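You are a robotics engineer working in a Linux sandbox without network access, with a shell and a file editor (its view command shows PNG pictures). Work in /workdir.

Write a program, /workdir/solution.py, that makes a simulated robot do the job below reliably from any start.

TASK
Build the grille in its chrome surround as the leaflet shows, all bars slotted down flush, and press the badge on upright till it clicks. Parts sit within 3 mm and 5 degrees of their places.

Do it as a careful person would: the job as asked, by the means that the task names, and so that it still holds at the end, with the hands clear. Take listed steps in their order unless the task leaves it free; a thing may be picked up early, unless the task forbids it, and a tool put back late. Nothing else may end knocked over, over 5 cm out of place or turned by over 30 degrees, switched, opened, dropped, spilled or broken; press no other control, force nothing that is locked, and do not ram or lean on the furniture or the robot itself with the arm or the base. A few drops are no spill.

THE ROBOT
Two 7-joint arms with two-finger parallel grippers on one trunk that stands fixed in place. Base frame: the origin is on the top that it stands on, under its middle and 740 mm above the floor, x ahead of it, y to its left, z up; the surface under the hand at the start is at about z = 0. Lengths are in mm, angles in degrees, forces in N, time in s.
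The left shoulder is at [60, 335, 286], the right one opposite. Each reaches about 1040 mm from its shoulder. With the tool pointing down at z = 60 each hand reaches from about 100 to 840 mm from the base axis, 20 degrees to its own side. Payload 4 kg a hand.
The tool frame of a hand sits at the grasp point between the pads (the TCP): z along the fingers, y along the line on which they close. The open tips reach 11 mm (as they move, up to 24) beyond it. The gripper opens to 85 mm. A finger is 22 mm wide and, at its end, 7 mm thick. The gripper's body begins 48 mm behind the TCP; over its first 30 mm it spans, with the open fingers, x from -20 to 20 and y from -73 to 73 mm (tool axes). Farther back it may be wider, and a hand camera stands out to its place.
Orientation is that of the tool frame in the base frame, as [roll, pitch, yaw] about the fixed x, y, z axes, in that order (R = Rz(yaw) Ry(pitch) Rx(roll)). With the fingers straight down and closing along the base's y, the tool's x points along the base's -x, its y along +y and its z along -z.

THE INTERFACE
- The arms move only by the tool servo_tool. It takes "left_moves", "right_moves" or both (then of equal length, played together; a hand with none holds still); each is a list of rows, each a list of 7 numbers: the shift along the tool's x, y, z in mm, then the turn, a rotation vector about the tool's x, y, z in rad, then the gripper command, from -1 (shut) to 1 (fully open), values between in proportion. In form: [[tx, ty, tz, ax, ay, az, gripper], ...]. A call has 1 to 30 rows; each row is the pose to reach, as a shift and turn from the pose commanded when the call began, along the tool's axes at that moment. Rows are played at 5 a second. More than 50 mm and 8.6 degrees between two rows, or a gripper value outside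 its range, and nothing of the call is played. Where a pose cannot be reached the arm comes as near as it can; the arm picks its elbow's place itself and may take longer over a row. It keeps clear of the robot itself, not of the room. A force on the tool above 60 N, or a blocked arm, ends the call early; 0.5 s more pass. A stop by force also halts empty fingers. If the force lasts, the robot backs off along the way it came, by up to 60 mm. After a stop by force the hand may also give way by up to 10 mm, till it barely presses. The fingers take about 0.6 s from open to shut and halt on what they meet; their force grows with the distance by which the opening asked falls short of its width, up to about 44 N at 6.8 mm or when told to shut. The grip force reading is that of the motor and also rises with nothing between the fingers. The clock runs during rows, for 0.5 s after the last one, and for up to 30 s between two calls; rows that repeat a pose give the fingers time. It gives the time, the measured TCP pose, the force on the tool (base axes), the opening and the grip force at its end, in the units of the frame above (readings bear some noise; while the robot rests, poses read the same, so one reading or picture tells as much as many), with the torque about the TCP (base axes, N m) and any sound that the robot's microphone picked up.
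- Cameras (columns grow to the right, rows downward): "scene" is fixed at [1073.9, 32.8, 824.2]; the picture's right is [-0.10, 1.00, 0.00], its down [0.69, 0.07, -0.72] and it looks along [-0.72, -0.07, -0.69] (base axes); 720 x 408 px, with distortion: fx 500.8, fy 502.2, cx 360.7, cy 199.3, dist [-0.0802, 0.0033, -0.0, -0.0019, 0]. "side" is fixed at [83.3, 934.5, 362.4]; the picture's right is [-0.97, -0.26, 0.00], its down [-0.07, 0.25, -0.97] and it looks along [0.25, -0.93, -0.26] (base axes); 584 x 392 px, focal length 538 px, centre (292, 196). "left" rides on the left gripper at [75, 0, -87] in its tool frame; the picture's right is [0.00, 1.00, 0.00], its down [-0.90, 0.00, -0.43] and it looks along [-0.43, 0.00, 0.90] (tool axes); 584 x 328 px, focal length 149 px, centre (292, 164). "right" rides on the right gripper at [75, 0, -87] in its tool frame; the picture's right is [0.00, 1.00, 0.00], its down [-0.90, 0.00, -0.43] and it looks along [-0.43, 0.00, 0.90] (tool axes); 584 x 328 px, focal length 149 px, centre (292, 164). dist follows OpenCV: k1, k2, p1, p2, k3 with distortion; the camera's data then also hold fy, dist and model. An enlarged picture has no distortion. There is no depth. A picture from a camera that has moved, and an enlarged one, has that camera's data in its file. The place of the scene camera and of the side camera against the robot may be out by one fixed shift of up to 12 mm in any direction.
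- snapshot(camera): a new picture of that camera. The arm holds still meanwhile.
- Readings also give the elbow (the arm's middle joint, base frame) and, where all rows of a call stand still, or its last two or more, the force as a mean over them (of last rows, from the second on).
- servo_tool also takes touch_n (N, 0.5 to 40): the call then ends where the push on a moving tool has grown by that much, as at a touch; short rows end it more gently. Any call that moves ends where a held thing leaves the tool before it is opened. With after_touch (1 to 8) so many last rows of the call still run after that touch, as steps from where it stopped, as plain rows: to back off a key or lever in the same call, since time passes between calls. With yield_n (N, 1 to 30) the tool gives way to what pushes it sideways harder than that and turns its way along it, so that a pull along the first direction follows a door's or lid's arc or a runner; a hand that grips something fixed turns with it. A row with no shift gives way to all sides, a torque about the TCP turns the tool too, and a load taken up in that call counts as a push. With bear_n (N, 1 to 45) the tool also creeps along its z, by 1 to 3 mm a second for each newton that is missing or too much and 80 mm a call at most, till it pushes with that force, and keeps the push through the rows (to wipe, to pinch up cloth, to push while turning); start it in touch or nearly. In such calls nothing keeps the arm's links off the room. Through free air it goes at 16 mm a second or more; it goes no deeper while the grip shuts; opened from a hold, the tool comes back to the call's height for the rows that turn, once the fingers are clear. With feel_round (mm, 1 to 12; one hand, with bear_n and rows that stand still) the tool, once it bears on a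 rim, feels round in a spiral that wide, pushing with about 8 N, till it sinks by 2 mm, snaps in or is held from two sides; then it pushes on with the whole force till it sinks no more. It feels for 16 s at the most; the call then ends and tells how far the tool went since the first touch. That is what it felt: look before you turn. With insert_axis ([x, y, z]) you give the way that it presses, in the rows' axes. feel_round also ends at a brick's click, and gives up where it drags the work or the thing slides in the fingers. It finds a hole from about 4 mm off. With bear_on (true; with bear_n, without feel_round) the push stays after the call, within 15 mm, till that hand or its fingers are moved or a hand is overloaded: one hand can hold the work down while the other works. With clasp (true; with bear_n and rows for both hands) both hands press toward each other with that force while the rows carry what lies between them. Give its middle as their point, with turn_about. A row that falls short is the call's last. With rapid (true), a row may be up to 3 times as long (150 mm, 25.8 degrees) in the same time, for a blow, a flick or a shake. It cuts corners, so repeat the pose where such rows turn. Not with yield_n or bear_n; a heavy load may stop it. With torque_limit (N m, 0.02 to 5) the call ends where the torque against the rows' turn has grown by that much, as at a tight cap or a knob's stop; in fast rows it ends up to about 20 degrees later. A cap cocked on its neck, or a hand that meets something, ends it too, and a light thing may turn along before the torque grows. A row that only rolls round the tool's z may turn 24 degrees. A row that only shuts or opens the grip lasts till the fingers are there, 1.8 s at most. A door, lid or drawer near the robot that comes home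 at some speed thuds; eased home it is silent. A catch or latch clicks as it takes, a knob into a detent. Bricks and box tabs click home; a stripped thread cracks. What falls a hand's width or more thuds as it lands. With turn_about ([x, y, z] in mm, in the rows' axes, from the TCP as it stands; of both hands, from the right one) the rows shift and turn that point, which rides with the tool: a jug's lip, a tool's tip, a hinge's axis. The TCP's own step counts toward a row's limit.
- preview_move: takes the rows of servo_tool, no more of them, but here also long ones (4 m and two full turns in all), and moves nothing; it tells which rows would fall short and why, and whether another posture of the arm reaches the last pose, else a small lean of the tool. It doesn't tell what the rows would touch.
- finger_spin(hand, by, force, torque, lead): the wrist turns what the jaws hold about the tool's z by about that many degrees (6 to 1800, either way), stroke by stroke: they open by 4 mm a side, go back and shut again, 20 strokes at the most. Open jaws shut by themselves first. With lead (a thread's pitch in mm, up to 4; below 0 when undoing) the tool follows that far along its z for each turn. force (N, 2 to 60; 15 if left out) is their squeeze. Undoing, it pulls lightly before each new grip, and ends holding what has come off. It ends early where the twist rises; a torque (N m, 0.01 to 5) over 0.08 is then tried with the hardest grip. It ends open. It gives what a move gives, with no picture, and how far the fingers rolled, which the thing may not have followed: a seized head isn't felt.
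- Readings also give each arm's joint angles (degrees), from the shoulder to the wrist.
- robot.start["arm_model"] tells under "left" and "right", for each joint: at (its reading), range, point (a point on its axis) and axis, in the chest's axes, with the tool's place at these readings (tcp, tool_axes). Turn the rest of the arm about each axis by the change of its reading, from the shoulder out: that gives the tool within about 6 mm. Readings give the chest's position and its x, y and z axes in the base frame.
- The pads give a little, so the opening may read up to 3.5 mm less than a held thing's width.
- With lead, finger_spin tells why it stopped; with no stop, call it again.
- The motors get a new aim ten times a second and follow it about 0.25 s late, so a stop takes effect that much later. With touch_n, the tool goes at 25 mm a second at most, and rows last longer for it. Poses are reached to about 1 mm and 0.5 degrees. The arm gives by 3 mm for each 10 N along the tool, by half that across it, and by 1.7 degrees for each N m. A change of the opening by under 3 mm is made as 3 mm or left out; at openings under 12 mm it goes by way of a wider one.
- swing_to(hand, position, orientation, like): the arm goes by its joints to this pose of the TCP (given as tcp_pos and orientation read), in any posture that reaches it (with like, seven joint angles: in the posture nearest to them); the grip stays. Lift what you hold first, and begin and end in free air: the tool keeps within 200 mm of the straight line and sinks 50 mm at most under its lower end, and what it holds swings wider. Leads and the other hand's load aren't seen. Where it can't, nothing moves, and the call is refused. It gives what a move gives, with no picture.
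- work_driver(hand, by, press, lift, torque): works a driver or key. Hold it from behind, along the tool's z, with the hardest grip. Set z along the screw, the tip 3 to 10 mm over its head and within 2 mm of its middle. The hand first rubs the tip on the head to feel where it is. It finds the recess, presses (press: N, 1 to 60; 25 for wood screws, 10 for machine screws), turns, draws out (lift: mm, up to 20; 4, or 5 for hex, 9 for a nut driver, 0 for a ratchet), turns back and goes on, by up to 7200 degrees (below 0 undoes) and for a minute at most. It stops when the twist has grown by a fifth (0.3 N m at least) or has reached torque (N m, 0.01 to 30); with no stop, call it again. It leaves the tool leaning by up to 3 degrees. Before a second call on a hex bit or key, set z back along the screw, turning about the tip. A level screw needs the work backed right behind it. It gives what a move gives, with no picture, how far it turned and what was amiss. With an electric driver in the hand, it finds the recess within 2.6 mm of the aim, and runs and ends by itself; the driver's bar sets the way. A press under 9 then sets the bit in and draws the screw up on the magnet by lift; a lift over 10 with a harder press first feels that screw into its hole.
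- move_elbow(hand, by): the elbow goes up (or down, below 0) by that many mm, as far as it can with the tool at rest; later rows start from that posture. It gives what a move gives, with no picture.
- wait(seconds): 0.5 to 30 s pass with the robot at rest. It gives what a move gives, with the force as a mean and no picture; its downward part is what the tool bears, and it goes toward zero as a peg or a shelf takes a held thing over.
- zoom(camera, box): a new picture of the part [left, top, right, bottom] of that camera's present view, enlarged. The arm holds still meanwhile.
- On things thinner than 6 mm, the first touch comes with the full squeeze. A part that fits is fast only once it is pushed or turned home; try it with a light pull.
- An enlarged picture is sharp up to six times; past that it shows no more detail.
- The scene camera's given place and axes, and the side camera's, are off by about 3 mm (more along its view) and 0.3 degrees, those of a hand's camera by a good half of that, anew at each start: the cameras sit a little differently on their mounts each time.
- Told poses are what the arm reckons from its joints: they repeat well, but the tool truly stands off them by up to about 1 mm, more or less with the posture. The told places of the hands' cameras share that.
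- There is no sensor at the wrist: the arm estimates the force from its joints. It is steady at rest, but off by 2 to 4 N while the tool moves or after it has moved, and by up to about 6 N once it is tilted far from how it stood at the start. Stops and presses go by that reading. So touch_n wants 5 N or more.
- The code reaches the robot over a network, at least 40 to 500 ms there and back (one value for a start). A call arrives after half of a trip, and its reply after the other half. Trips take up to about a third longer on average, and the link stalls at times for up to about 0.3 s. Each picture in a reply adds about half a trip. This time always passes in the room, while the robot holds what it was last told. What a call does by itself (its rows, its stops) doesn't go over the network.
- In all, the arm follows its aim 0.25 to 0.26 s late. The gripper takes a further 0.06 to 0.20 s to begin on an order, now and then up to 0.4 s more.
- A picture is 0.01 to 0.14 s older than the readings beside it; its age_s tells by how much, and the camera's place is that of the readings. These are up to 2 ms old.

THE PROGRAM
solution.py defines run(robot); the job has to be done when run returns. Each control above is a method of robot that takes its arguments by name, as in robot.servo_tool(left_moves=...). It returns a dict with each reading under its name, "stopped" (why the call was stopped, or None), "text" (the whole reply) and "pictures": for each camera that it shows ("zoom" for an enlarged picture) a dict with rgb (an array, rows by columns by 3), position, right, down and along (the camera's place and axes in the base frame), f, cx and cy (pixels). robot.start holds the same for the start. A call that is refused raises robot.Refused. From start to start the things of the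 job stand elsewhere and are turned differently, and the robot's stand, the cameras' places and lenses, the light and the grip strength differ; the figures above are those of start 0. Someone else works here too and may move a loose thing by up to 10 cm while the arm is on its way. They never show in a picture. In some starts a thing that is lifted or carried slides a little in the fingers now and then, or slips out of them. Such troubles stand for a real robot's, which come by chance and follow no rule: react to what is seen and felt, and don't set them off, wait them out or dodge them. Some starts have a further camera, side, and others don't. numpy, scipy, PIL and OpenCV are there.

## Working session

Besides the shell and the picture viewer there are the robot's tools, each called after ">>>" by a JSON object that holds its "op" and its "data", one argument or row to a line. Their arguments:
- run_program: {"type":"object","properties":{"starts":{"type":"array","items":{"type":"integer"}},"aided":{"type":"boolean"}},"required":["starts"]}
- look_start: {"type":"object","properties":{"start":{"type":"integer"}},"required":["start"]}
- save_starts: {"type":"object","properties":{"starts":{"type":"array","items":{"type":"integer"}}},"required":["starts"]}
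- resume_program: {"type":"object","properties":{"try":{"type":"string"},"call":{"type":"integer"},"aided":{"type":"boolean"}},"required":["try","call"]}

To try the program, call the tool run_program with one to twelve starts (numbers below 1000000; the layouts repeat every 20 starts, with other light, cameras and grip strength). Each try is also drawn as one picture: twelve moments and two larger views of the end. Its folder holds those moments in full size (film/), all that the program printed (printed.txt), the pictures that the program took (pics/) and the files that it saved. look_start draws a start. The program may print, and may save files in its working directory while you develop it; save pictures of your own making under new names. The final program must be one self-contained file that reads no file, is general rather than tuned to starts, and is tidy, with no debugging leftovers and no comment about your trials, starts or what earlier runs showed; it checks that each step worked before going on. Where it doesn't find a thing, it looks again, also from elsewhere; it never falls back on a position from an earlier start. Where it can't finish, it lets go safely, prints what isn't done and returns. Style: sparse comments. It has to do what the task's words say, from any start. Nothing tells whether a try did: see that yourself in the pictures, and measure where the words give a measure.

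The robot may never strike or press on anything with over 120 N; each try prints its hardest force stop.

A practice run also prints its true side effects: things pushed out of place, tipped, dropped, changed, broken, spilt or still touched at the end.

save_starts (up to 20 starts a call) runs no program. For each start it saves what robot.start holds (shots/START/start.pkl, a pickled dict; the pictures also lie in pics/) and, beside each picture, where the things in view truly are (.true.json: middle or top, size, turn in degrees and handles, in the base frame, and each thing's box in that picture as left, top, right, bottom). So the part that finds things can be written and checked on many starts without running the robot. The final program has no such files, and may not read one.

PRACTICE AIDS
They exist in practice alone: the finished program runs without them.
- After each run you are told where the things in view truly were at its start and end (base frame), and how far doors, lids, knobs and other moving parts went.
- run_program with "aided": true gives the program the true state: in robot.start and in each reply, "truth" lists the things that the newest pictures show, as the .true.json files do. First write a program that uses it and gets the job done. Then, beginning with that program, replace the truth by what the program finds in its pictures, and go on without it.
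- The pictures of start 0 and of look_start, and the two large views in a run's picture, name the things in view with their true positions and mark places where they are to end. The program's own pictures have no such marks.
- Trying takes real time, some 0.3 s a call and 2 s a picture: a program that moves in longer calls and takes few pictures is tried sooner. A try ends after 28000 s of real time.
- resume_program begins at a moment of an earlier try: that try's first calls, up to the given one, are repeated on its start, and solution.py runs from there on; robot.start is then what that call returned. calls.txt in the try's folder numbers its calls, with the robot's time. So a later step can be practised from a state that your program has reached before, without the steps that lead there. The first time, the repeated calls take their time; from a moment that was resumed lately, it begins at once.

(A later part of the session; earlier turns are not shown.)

View /workdir/dev/a.png

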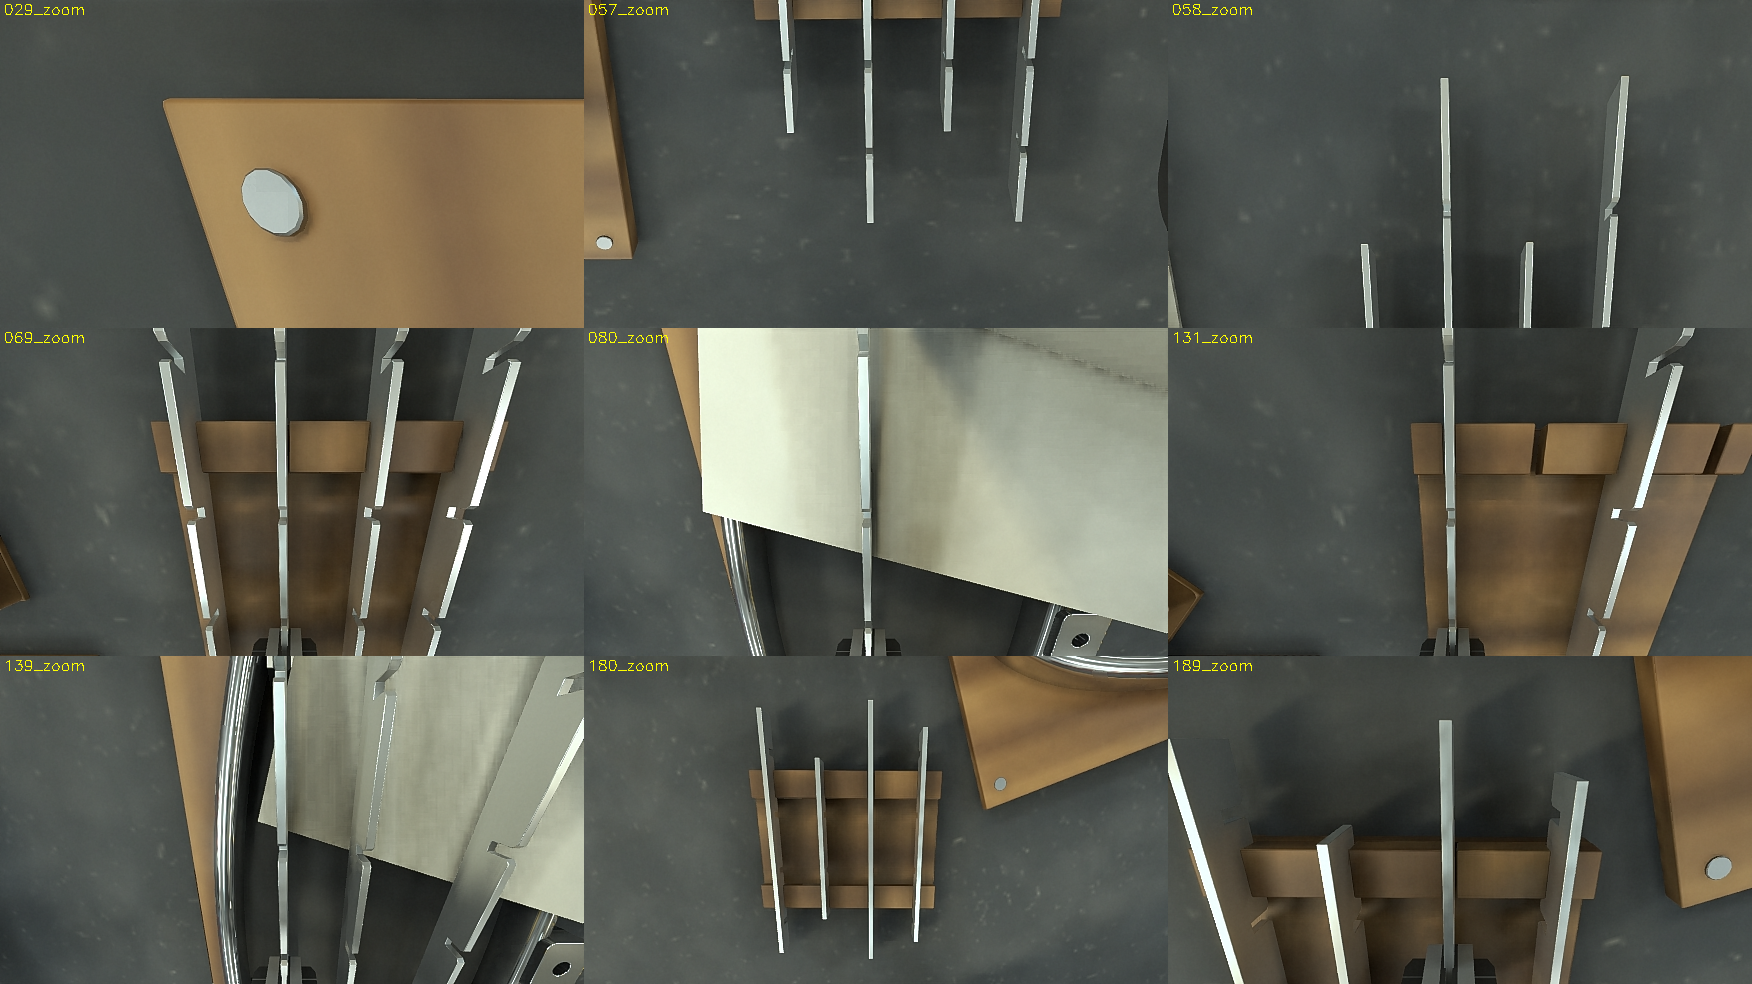

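```bash
cd /workdir; ls . dev runs; cat dev/core.py
```

```text
.:
dev
pics
runs
shots
solution.py
start0

dev:
a.png
b.png
base.py
core.py
debug.py
e1.py
e2.py
lib.py
m.py
mont.py
scene0.png
scene10.png
see.py
t1.py
t2.py
t3.py
t4.py
t5.py
t6.py
vis.py

runs:
002_start0
003_start0
004_start0
005_start0
006_start1
006_start12
006_start17
006_start2
006_start3
006_start4
006_start5
006_start9
007_start0
import cv2
import numpy as np
from scipy import ndimage
from scipy.optimize import least_squares
from scipy.spatial.transform import Rotation

X, Y, Z = np.eye(3)
DOWN = np.diag([-1.0, 1.0, -1.0])

# The hand: camera mount in the tool frame, and lengths along the tool.
MOUNT = np.array([75.3, 0.0, -87.1])
MOUNT_AXES = np.array([[0, 1, 0], [-0.9026, 0, -0.4305], [-0.4305, 0, 0.9026]])
TIP = 24.0
WRIST = 309.5
OPEN = 85.0


def turn(axis, degrees):
    return Rotation.from_rotvec(np.radians(degrees) * np.asarray(axis, float)).as_matrix()


def heading(degrees):
    return np.array([np.cos(np.radians(degrees)), np.sin(np.radians(degrees)), 0.0])


def bearing(v):
    return float(np.degrees(np.arctan2(v[1], v[0])))


def wrap(degrees, period=360.0):
    return (degrees + period / 2) % period - period / 2


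def at_height(p, z):
    return np.array([p[0], p[1], z], float)


def attitude(yaw, pitch=0.0):
    """Tool axes: fingers down, the camera on the side opposite to yaw; pitch tips them toward it."""
    return turn(Z, yaw) @ turn(Y, pitch) @ DOWN


class View:
    """A picture with its camera; trim corrects the camera's place (mm) and axes (degrees)."""

    def __init__(self, picture, trim=np.zeros(6)):
        self.picture = picture
        self.rgb = picture["rgb"]
        axes = np.array([picture["right"], picture["down"], picture["along"]], float)
        self.position = np.asarray(picture["position"], float) + trim[:3] @ axes
        self.axes = Rotation.from_rotvec(np.radians(trim[3:])).as_matrix().T @ axes
        self.f = picture["f"]
        self.centre = np.array([picture["cx"], picture["cy"]])

    def project(self, points):
        v = (np.asarray(points, float) - self.position) @ self.axes.T
        return self.centre + self.f * v[..., :2] / np.maximum(v[..., 2:], 1e-3)

    def ray(self, pixel):
        v = np.append((np.asarray(pixel) - self.centre) / self.f, 1.0) @ self.axes
        return v / np.linalg.norm(v)

    def shows(self, points, margin=1.0):
        uv = self.project(points)
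        size = np.array(self.rgb.shape[1::-1])
        return np.all((uv > margin) & (uv < size - margin), axis=-1)

    def sample(self, points):
        uv = (self.project(points) - 0.5).astype(np.float32)
        return cv2.remap(self.rgb.astype(np.float32), uv[..., 0], uv[..., 1], cv2.INTER_LINEAR,
                         borderMode=cv2.BORDER_REPLICATE)


def grid(origin, axis_a, a, axis_b, b):
    """Points of a plane; a runs along the columns, b down the rows."""
    return origin + np.asarray(a)[None, :, None] * axis_a + np.asarray(b)[:, None, None] * axis_b


class Arm:
    def __init__(self, robot, name):
        self.robot, self.name = robot, name
        self.side = 1 if name == "left" else -1
        start = robot.start
        self.shoulder = np.array(start["chest position"]) + start["arm_model"][name]["point"][1]
        self.trim = np.zeros(6)
        self.opening = OPEN
        self.yaw = 0.0
        self.read(start)
        expected = self.easy_yaw(self.p) - self.side * self.joints[6]
        self.yaw = expected + wrap(self.yaw - expected)

    def read(self, reply):
        self.reply = reply
        self.p = np.array(reply[self.name + "_tcp_pos"], float)
        self.R = Rotation.from_euler("xyz", reply[self.name + "_orientation"], degrees=True).as_matrix()
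        self.yaw += wrap(bearing(self.R[:, 1]) - 90 - self.yaw)
        self.force = np.array(reply[self.name + "_contact_force"], float)
        self.width = reply[self.name + "_grip_width"]
        self.joints = reply[self.name + "_joint angles"]

    def easy_yaw(self, p):
        """The yaw at which the last joint stands mid-range."""
        return bearing(np.asarray(p) - self.shoulder) + 180 * self.side

    def nearest_yaw(self, p, yaw, period=360.0):
        easy = self.easy_yaw(p)
        return easy + wrap(yaw - easy, period)

    def reaches(self, p, yaw=0.0, pitch=0.0):
        wrist = np.asarray(p) - WRIST * attitude(yaw, pitch)[:, 2]
        return 256 < np.linalg.norm(wrist - self.shoulder) < 715

    def play(self, rows, **options):
        command = 2 * self.opening / OPEN - 1
        rows = [[float(v) for v in row] + [command] for row in rows]
        self.read(self.robot.servo_tool(**{self.name + "_moves": rows}, **options))
        return self.reply["stopped"]

    def row(self, p, R):
        return np.r_[self.R.T @ (p - self.p), Rotation.from_matrix(self.R.T @ R).as_rotvec()]

    def move(self, p, yaw=None, pitch=0.0, step=40.0, R=None, **options):
        """Go straight to p, turning to the unwrapped yaw. Gives the reason of a stop, if any."""
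        yaw = self.yaw if yaw is None else yaw
        R = attitude(yaw, pitch) if R is None else R
        p0, yaw0, p = self.p, self.yaw, np.asarray(p, float)
        tilt0 = turn(Z, -yaw0) @ self.R
        lean = Rotation.from_matrix(turn(Z, -yaw) @ R @ tilt0.T).as_rotvec()
        swing = np.hypot(yaw - yaw0, np.degrees(np.linalg.norm(lean)))
        n = int(np.ceil(max(np.linalg.norm(p - p0) / step, swing / min(7.5, step / 4 + 1), 1)))
        shares = np.arange(1, n + 1) / n
        if not options:
            shares = np.r_[shares[:-1], 1 - np.array([0.45, 0.12, 0, 0]) / n]
        for part in np.array_split(shares, int(np.ceil(max(len(shares) / 30, swing / 140)))):
            rows = [self.row(p0 + t * (p - p0),
                             turn(Z, yaw0 + t * (yaw - yaw0)) @ Rotation.from_rotvec(t * lean).as_matrix() @ tilt0)
                    for t in part]
            stopped = self.play(rows, **options)
            if stopped:
                return stopped
        return None

    def settle(self, p, yaw, pitch=0.0, R=None):
        R = attitude(yaw, pitch) if R is None else R
        for _ in range(3):
            error = self.row(p, R)
            if np.linalg.norm(error[:3]) < 0.4 and np.abs(np.degrees(error[3:])).max() < 0.16:
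                break
            self.play([error] * 2)

    def grip(self, opening):
        self.opening = opening
        self.play([np.zeros(6)] * 3)

    def look(self, points, limit=6.0):
        """An enlarged picture that holds these points, as far as the camera sees them."""
        v = (((np.reshape(points, (-1, 3)) - self.p) @ self.R) - MOUNT) @ MOUNT_AXES.T
        camera = self.robot.start["pictures"][self.name]
        size = np.array(camera["rgb"].shape[1::-1], float)
        uv = [camera["cx"], camera["cy"]] + camera["f"] * v[:, :2] / np.maximum(v[:, 2:], 1.0)
        uv = np.clip(uv, 0, size)
        low, high = uv.min(0), uv.max(0)
        half = size / 2 * np.clip(((high - low) / size).max(), 1 / limit, 1)
        middle = np.clip((low + high) / 2, half, size - half)
        box = [float(v) for v in np.r_[middle - half, middle + half]]
        return View(self.robot.zoom(camera=self.name, box=box)["pictures"]["zoom"], self.trim)
```

```bash
cd /workdir; cat dev/see.py
```

```text
# The kit. The board's frame has x toward the badge's socket and y along the long bars.
BAR_HEIGHT = 24.0
RACK_TOP = 32.0
FLOOR = 14.0
SCREW_TOP = 15.0
BOARD = np.array([107.0, 223.0])
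SCREWS = np.array([[-1, -1], [-1, 1], [1, -1], [1, 1]]) * [95.5, 212.0]
LONG_BARS = [(386, -18), (386, 18), (286, -54), (286, 54)]
CROSS_BARS = [(157, 22), (149, 66), (131, 110), (99, 154)]
LENGTHS = np.array([99, 131, 149, 157, 286, 386])


class Plan:
    """A view redrawn from above on the level plane z; columns run along x, rows along y."""

    def __init__(self, view, z, centre, half, pitch):
        half = np.broadcast_to(half, 2)
        self.xs = centre[0] + np.arange(-half[0], half[0], pitch)
        self.ys = centre[1] + np.arange(-half[1], half[1], pitch)
        self.z, self.pitch = z, pitch
        self.points = grid(z * Z, X, self.xs, Y, self.ys)
        self.seen = view.shows(self.points)
        self.rgb = view.sample(self.points)

    def point(self, column, row):
        return np.array([self.xs[0] + column * self.pitch, self.ys[0] + row * self.pitch, self.z])

    def balanced(self):
        """Colours in units of the bench's grey."""
        rgb = self.rgb[self.seen][::7]
        grey = rgb[np.ptp(rgb, axis=1) < 0.3 * rgb.max(1)]
        grey = grey[grey.sum(1) <= np.percentile(grey.sum(1), 70)] if len(grey) > 50 else rgb
        return self.rgb / np.maximum(np.median(grey, axis=0), 10)


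def warmth(rgb):
    return (rgb[..., 0] - rgb[..., 2]) / (rgb.sum(-1) + 0.1 * rgb.mean())


def wood_mask(plan):
    rgb = cv2.GaussianBlur(plan.balanced(), (0, 0), 1.0)
    return plan.seen & (warmth(rgb) > 0.13) & (rgb[..., 1] > 1.15 * rgb[..., 2])


class Board:
    def __init__(self, x, y, yaw):
        self.centre, self.yaw = np.array([x, y, 0.0]), yaw

    def point(self, x, y, z):
        return self.centre + turn(Z, self.yaw) @ [x, y, z]

    def local(self, points):
        return (np.asarray(points) - self.centre) @ turn(Z, self.yaw)

    def screws(self):
        return np.array([self.point(x, y, SCREW_TOP) for x, y in SCREWS])

    def covers(self, points, margin=0.0):
        return np.all(np.abs(self.local(points)[..., :2]) < BOARD + margin, axis=-1)


def find_board(view):
    """Match the wooden rim round the oval against the wood in the view."""
    plan = Plan(view, FLOOR, [380, 0], [380, 700], 3.0)
    wood = wood_mask(plan).astype(np.float32)
    span = np.arange(-90, 91) * plan.pitch
    cells = grid(0 * Z, X, span, Y, span)
    best = (0.0, None)
    for yaw in np.arange(-88.0, 90.0, 2.0):
        u, v = np.moveaxis(np.abs(cells @ turn(Z, yaw))[..., :2], -1, 0)
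        rim = (u < BOARD[0]) & (v < BOARD[1]) & (np.hypot(u / 96, v / 218) > 1)
        bare = (np.hypot(u / 80, v / 200) < 1) | ((np.maximum(u - BOARD[0], v - BOARD[1]) // 12) == 0)
        match = cv2.filter2D(wood, -1, (rim.astype(np.float32) - bare) / np.float32(rim.sum()),
                             borderType=cv2.BORDER_CONSTANT)
        _, score, _, place = cv2.minMaxLoc(match)
        if score > best[0]:
            best = (score, Board(*plan.point(*place)[:2], yaw))
    return best[1] if best[0] > 0.5 else None


def find_screw(view, guess, reach=14.0):
    """The pixel of a grey screw head on wood near the guess."""
    if not view.shows(guess, 25):
        return None
    plan = Plan(view, guess[2], guess, reach + 8, 0.25)
    warm = warmth(plan.rgb)
    radius = np.hypot(*np.mgrid[-28:29, -28:29]) * plan.pitch
    head, wood = radius < 3.2, (radius > 5.5) & (radius < 7)
    mean = [cv2.filter2D(warm, -1, (k / k.sum()).astype(np.float32)) for k in (head, wood)]
    spread = np.sqrt(np.abs(cv2.filter2D(warm ** 2, -1, (wood / wood.sum()).astype(np.float32)) - mean[1] ** 2))
    score = (mean[1] - mean[0] - 2 * spread)[30:-30, 30:-30]
    if score.max() < 0.07:
        return None
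    row, column = np.add(np.unravel_index(score.argmax(), score.shape), 30)
    rows, columns = np.indices(warm.shape)
    for _ in range(3):
        radius = np.hypot(columns - column, rows - row) * plan.pitch
        low, high = np.median(warm[radius < 2.5]), np.median(warm[(radius > 5.5) & (radius < 7)])
        weight = np.clip(2 * (high - warm) / (high - low) - 0.5, 0, 1) * (radius < 6)
        column, row = (weight * columns).sum() / weight.sum(), (weight * rows).sum() / weight.sum()
    size = np.sqrt(weight.sum() / np.pi) * plan.pitch
    return view.project(plan.point(column, row)) if 3.0 < size < 5.6 else None


class Bar:
    """A bar standing on edge, given by the middle of its top."""

    def __init__(self, top, yaw, length):
        self.top, self.yaw, self.length = np.asarray(top, float), wrap(yaw, 180), length

    def kind(self):
        return int(LENGTHS[np.abs(LENGTHS - self.length).argmin()])

    def ends(self, extra=0.0):
        return self.top + np.outer([-1, 1], heading(self.yaw)) * (self.length / 2 + extra)


def find_bars(view, z=RACK_TOP):
    """Thin, straight, bright lines. Gives each with a flag: are both its ends in view?"""
    plan = Plan(view, z, view.position - [120, 0, 0], [380, 520], 1.0)
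    grey = plan.balanced().min(-1)
    xx, yy, xy = (ndimage.gaussian_filter(grey, 1.5, order=o) for o in ((0, 2), (2, 0), (1, 1)))
    ridge = 2.25 * (np.hypot((xx - yy) / 2, xy) - (xx + yy) / 2)
    level = ndimage.gaussian_filter(grey, 1.0)
    ground = cv2.morphologyEx(level, cv2.MORPH_OPEN, np.ones((13, 13), np.uint8))
    inside = ndimage.binary_erosion(plan.seen, iterations=4)
    mask = inside & (ridge > 0.12) & (ridge > 0.6 * ndimage.maximum_filter(ridge, 3)) & (level > 1.35 * ground) & (ground < 1.9)
    points, strength = plan.points[mask][:, :2], ridge[mask]
    direction = np.degrees(0.5 * np.arctan2(2 * xy, xx - yy))[mask]
    votes = np.zeros((180, 1800))
    for angle in range(180):
        near = np.abs(wrap(direction - angle, 180)) < 12
        offset = points[near] @ heading(angle + 90)[:2]
        votes[angle] = np.bincount(np.clip(offset + 900.5, 0, 1799).astype(int), np.minimum(strength[near], 0.5), 1800)
    votes = ndimage.uniform_filter1d(votes, 3, axis=1)
    peaks = np.argwhere((votes == ndimage.maximum_filter(votes, (3, 5))) & (votes > 4))
    free, bars = np.ones(len(points), bool), []
    for angle, offset in sorted(peaks.tolist(), key=lambda peak: -votes[tuple(peak)])[:150]:
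        along, middle = heading(angle)[:2], (offset - 900) * heading(angle + 90)[:2]
        run = None
        for _ in range(3):
            across = (points - middle) @ [-along[1], along[0]]
            near = np.flatnonzero(free & (np.abs(across) < 2) & (np.abs(wrap(direction - bearing(along), 180)) < 25))
            near = near[np.argsort(points[near] @ along)]
            run = max(np.split(near, np.flatnonzero(np.diff(points[near] @ along) > 13) + 1), key=len)
            if len(run) < 40:
                break
            middle = np.average(points[run], axis=0, weights=strength[run] ** 2)
            along = np.linalg.svd((points[run] - middle) * strength[run, None], full_matrices=False)[2][0]
        if len(run) < 40:
            continue
        s = (points[run] - middle) @ along
        bar = Bar(at_height(middle + along * (s.max() + s.min()) / 2, z), bearing(along), np.ptp(s))
        if bar.length > 50 and len(np.unique(s.astype(int))) > 0.7 * bar.length:
            free &= (np.abs((points - middle) @ [-along[1], along[0]]) > 9) | (np.abs((points - bar.top[:2]) @ along) > bar.length / 2 + 6)
            bars.append((bar, bool(view.shows(bar.ends(12), 4).all())))
    return bars


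def edge(s, values, level):
    """Where a profile that starts above the level first falls through it."""
    below = np.flatnonzero(values < level)
    if len(below) == 0 or below[0] == 0:
        return None
    i = below[0]
    return s[i - 1] + (s[i] - s[i - 1]) * (values[i - 1] - level) / (values[i - 1] - values[i])


def trace_top(view, origin, along, first, last, reach=8.0):
    """Points on the middle of a bar's bright top, between two distances along a guessed line."""
    across = np.cross(Z, along)
    s, t = np.arange(first, last, 0.5), np.arange(-reach - 5, reach + 5.01, 0.1)
    points = grid(origin, across, t, along, s)
    grey = view.sample(points).min(-1)
    grey[~view.shows(points).all(1)] = 0
    found = []
    for k in range(0, len(s) - 5, 6):
        profile = grey[k:k + 6].mean(0)
        core = ndimage.uniform_filter1d(profile, 25)
        score = core[40:-40] - np.maximum(core[:-80], core[80:])
        i = score.argmax() + 40
        if score.max() > 0.15 * core[i] + 4:
            sides = [edge(t[i::d], profile[i::d], (core[i] + profile[i::d][:45].min()) / 2) for d in (-1, 1)]
            if None not in sides and 1.8 < sides[1] - sides[0] < 5.5:
                found.append(origin + s[k:k + 6].mean() * along + np.mean(sides) * across)
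    return found


def fit_line(points, along):
    """A level line through the points, stray ones left out: a point on it and its direction."""
    points = np.array(points)
    if len(points) < 4:
        return None
    middle, across = np.median(points, axis=0), np.cross(Z, along)
    s, t = (points - middle) @ along, (points - middle) @ across
    i, j = np.triu_indices(len(s), 1)
    far = np.abs(s[i] - s[j]) > 0.25 * np.ptp(s)
    slope = np.median((t[i] - t[j])[far] / (s[i] - s[j])[far])
    good = np.abs(t - slope * s - np.median(t - slope * s)) < 0.5
    if good.sum() < max(4, 0.5 * len(s)):
        return None
    slope, offset = np.polyfit(s[good], t[good], 1)
    return middle + offset * across, (along + slope * across) / np.hypot(1, slope)


def find_end(view, guess, outward, reach=14.0):
    """How far beyond the guess the bright top ends."""
    s = np.arange(-reach - 8, reach + 8, 0.1)
    points = grid(guess, np.cross(Z, outward), np.linspace(-0.8, 0.8, 5), outward, s)
    profile = view.sample(points).min(-1).mean(1)
    mean = ndimage.uniform_filter1d(profile, 40)
    drop = (mean[:-60] - mean[60:]) * view.shows(points[:, 2])[60:] * view.shows(points[:, 2])[:-60]
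    i = drop[20:-20].argmax() + 50
    high, low = mean[i - 30], mean[i + 30]
    if high < 1.25 * low + 4:
        return None
    return edge(s[i - 30:], profile[i - 30:], (high + low) / 2)


def measure_bar(views, guess):
    """Refine a bar from views that hold its first and its last end."""
    along, half = heading(guess.yaw), guess.length / 2
    span = min(half, 90)
    line = fit_line(trace_top(views[0], guess.top, along, 6 - half, span - half)
                    + trace_top(views[-1], guess.top, along, half - span, half - 6), along)
    if line is None:
        return None
    along = line[1]
    middle = line[0] + along * ((guess.top - line[0]) @ along)
    back, ahead = (find_end(view, middle + d * half * along, d * along) for view, d in ((views[0], -1), (views[-1], 1)))
    if back is None or ahead is None:
        return None
    return Bar(middle + along * (ahead - back) / 2, bearing(along), guess.length + back + ahead)


def calibrate(sightings, board):
    """The camera's trim and the board's place that best explain sightings of the screws."""
    def misfit(x):
        screws = Board(*x[6:9]).screws() + x[9] * Z
        errors = []
        for picture, index, pixel in sightings:
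            view = View(picture, x[:6])
            errors += list((view.project(screws[index]) - pixel) * np.linalg.norm(screws[index] - view.position) / view.f)
        return np.r_[np.array(errors) / 0.2, x[:3] / 2, x[3:6] / 0.17, x[9] / 0.5]

    fit = least_squares(misfit, np.r_[np.zeros(6), board.centre[:2], board.yaw, 0], loss="soft_l1")
    return fit.x[:6], Board(*fit.x[6:9]), 0.2 * np.abs(fit.fun[:-7]).max()
```

```bash
cd /workdir; cat dev/e2.py dev/debug.py dev/lib.py dev/vis.py dev/m.py
```

```text
def run(robot):
    L, R = Arm(robot, 'left'), Arm(robot, 'right')
    def park(A):
        A.move(at_height(A.p, max(A.p[2], 250)))
        p = [400, 500*A.side, 300]
        A.move(p, A.nearest_yaw(p, 180))
    for A in (L, R):
        A.move(at_height(A.p, 330)); park(A)
    R.move([330, -50, 320], -180)
    board = find_board(R.look([[520, -50, 30], [100, -50, 30]]))
    for A in (R, L):
        sight = []
        for x, y, z, yaw, idx in ((-30, 0, 170, 180, (0, 1, 2, 3)), (0, -95, 170, 90, (0, 2)), (0, 245, 170, 90, (1, 3)), (0, -115, 70, 90, (0, 2))):
            A.move(board.point(x, y*A.side, z), A.side*yaw)
            for i in idx:
                if A.side < 0 and yaw == 90: i ^= 1
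                v = A.look(board.screws()[i]); px = find_screw(v, board.screws()[i])
                if px is not None: sight.append((v.picture, i, px))
        A.trim, A.board, err = calibrate(sight, board)
        print(A.name, len(sight), A.trim, A.board.centre, A.board.yaw, err)
        _pk.dump([({k: v for k, v in p.items() if k != 'rgb'}, i, px) for p, i, px in sight], open(A.name+'_sight.pkl', 'wb'))
        park(A)
    T = robot.start['truth']; T = T['things'] if isinstance(T, dict) else T
    bars = [Bar(at_height(t['centre'], 32), t['yaw'], t['size'][0]) for t in T if 'bar' in t['name']]
    jobs = [(n, x, 0, 90) for n, x in LONG_BARS] + [(n, 0, y*d, 0) for n, y in CROSS_BARS for d in (-1, 1)]
    last = R
    for n, x, y, ang in jobs:
        bar = min((b for b in bars if b.kind() == n), key=lambda b: b.top[0]); bars.remove(bar)
        opts = [(R, 0)] if n > 200 else [(L, 0), (R, 0)] + [(L, -a) for a in range(4, 30, 2)]
        A, pitch = next((A, a) for A, a in opts if A.reaches(bar.top+[0, 0, 6], bar.yaw+180, a))
        if A is not last: park(last)
        last = A
        yaw = A.nearest_yaw(bar.top, bar.yaw+180)
        al = heading(bar.yaw)
        A.move(at_height(A.p, 250))
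        A.move(at_height(bar.top+al*(15 if n > 200 else -60), 250), yaw)
        if n > 200: views = [A.look([e, e-d*100*al]) for e, d in zip(bar.ends(20), (-1, 1))]
        else: views = [A.look(bar.ends(20))]
        m = measure_bar(views, bar)
        print('bar', n, A.name, pitch, m.top-bar.top, round(m.yaw-bar.yaw, 2), round(m.length, 2))
        yaw = A.nearest_yaw(m.top, m.yaw+180)
        depth = 18 if pitch == 0 else 14
        def tcp(top, yaw): return top - 9*Z - attitude(yaw, pitch)[:, 2]*(TIP-depth+9)
        A.grip(22)
        A.move(tcp(m.top, yaw)+40*Z, yaw, pitch)
        A.move(tcp(m.top, yaw), yaw, pitch, step=5, touch_n=10)
        A.settle(tcp(m.top, yaw), yaw, pitch)
        A.grip(0)
        def peek():
            al = -heading(A.yaw); top = A.p + 9*Z + A.R[:, 2]*(TIP-depth+9)
            A.look([top+al*5, top+al*min(n/2+12, 120)])
        peek()
        A.move(A.p+20*Z, yaw, pitch, step=10)
        A.move(A.p+40*Z, yaw, pitch, step=20)
        goal = A.board.point(x, y, FLOOR+BAR_HEIGHT)
        gy = A.nearest_yaw(goal, A.board.yaw+ang+180, 180 if ang else 360)
        if ang: A.move(A.board.point(0, -100, A.p[2]), gy, pitch, step=25)
        A.move(at_height(tcp(goal, gy), A.p[2]), gy, pitch, step=25)
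        A.move(tcp(goal, gy)+32*Z, gy, pitch, step=10)
        A.settle(tcp(goal, gy)+32*Z, gy, pitch)
        peek()
        for dz in (22, 14, 6, -3):
            st = A.move(tcp(goal, gy)+dz*Z, gy, pitch, step=2, touch_n=12)
            if st: break
        print('   placed', A.p-tcp(goal, gy), A.force, st)
        A.grip(15)
        A.move(A.p+50*Z, gy, pitch, step=15)
        A.grip(OPEN)
    park(last)
    R.move(board.point(-30, 0, 170), -180)
    R.look([board.point(0, -220, 38), board.point(0, 220, 38)])
    park(R)


import pickle as _pk
class _Log:
    def __init__(s, robot):
        s._r = robot; s.start = robot.start; s.Refused = robot.Refused; s.n = 0; s.truth = robot.start.get('truth')
        s.f = open('log.txt', 'w')
    def __getattr__(s, name):
        fn = getattr(s._r, name)
        def call(**kw):
            r = fn(**kw); s.n += 1
            if name in ('zoom', 'snapshot'):
                s.truth = r.get('truth')
                s.f.write('%d %s %s\n' % (s.n, name, kw['camera']))
                if s.truth: s.f.write('    T ' + '; '.join('%s %s L%d y%d t%d' % (t['name'].replace('grille ', '')[:5], t['centre'], t['size'][0], t['yaw'], t['tilt']) for t in (s.truth['things'] if isinstance(s.truth, dict) else s.truth) if t['centre'][2] > 34 or t['tilt'] and 'leaf' not in t['name']) + '\n')
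            elif 'clock' in r:
                h = kw.get('hand') or ('left' if 'left_moves' in kw else 'right')
                o = {k: v for k, v in kw.items() if not k.endswith('moves')}
                extra = [l for l in r['text'].split('\n') if not l.startswith(('left', 'right', 'chest', 'clock'))]
                s.f.write('%d %s %.1f %s p%s o%s F%s w%s g%s j%s %s %s %s\n' % (s.n, name[:5], r['clock'], h[0], r[h+'_tcp_pos'], r[h+'_orientation'], r[h+'_contact_force'], r[h+'_grip_width'], r[h+'_finger_force'], [round(j) for j in r[h+'_joint angles']], o or '', r['stopped'] or '', extra or ''))
            s.f.flush()
            return r
        return call
_run = run
def run(robot):
    np.set_printoptions(precision=2, suppress=True, linewidth=160)
    _run(_Log(robot))
import sys,json,glob,time
sys.path.insert(0,'/workdir/dev')
from vis import load
from mont import mont
exec(open('/workdir/dev/core.py').read()+open('/workdir/dev/see.py').read())
np.set_printoptions(precision=2,suppress=True,linewidth=160)
def pics(d): return sorted(f for f in glob.glob(d+'/pics/*.png') if '/000_' not in f)
def truth(s):
    import pickle
    th={}
    for f in glob.glob(f'/workdir/shots/{s%20}/pics/*.true.json'):
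        for t in json.load(open(f))['things']: th[(t['name'],tuple(t['centre']))]=t
    return list(th.values())
import json, glob, cv2, numpy as np
def load(f):
    f=f.replace('.png','').replace('.json','')
    c=json.load(open(f+'.json'))
    c={k:(np.array(v) if isinstance(v,list) else v) for k,v in c.items()}
    c['rgb']=cv2.imread(f+'.png')[:,:,::-1].copy()
    return c
def proj(c,P):
    d=np.asarray(P,float)-c['position']
    z=d@c['along']
    return np.stack([c['cx']+c['f']*(d@c['right'])/z, c['cy']+c['f']*(d@c['down'])/z],-1)
def ray(c,uv):
    d=c['along']+c['right']*(uv[0]-c['cx'])/c['f']+c['down']*(uv[1]-c['cy'])/c['f']
    return d/np.linalg.norm(d)
def onplane(c,uv,n,k):
    d=ray(c,uv); n=np.array(n,float)
    return c['position']+d*(k-c['position']@n)/(d@n)
def tri(obs):
    A=np.zeros((3,3));b=np.zeros(3)
    for c,uv in obs:
        d=ray(c,uv);M=np.eye(3)-np.outer(d,d);A+=M;b+=M@c['position']
    return np.linalg.solve(A,b)
def rect(c,o,a,b,ra,rb,s,grid=5):
    A=np.arange(ra[0],ra[1],1/s);B=np.arange(rb[0],rb[1],1/s)
    P=np.array(o,float)+A[None,:,None]*np.array(a,float)+B[:,None,None]*np.array(b,float)
    uv=(proj(c,P)-0.5).astype(np.float32)
    im=cv2.remap(c['rgb'],uv[...,0],uv[...,1],cv2.INTER_CUBIC)[:,:,::-1].copy()
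    if grid:
        for x in np.arange(np.ceil(ra[0]/grid)*grid,ra[1],grid):
            u=int(round((x-ra[0])*s)); im[::4,min(u,im.shape[1]-1)]=(0,255,0)
            if x%(2*grid)==0: cv2.putText(im,'%d'%x,(u,10),0,0.35,(0,255,255),1)
        for y in np.arange(np.ceil(rb[0]/grid)*grid,rb[1],grid):
            v=int(round((y-rb[0])*s)); im[min(v,im.shape[0]-1),::4]=(0,255,0)
            if y%(2*grid)==0: cv2.putText(im,'%d'%y,(0,v),0,0.35,(0,255,255),1)
    return im
import sys, cv2, numpy as np
sys.path.insert(0,'/workdir/dev')
from mont import mont
# usage: m.py out cols scale rot files...
out, cols, sc, rot = sys.argv[1], int(sys.argv[2]), float(sys.argv[3]), int(sys.argv[4])
ims=[]
for f in sys.argv[5:]:
    im=cv2.imread(f)
    if rot: im=im[::-1,::-1].copy()
    im=cv2.resize(im,None,fx=sc,fy=sc,interpolation=cv2.INTER_CUBIC if sc>=1 else cv2.INTER_AREA)
    cv2.putText(im,f.split('/')[-1][:-4],(3,14),0,0.5,(0,255,255),1)
    ims.append(im)
cv2.imwrite(out,mont(ims,cols))
```

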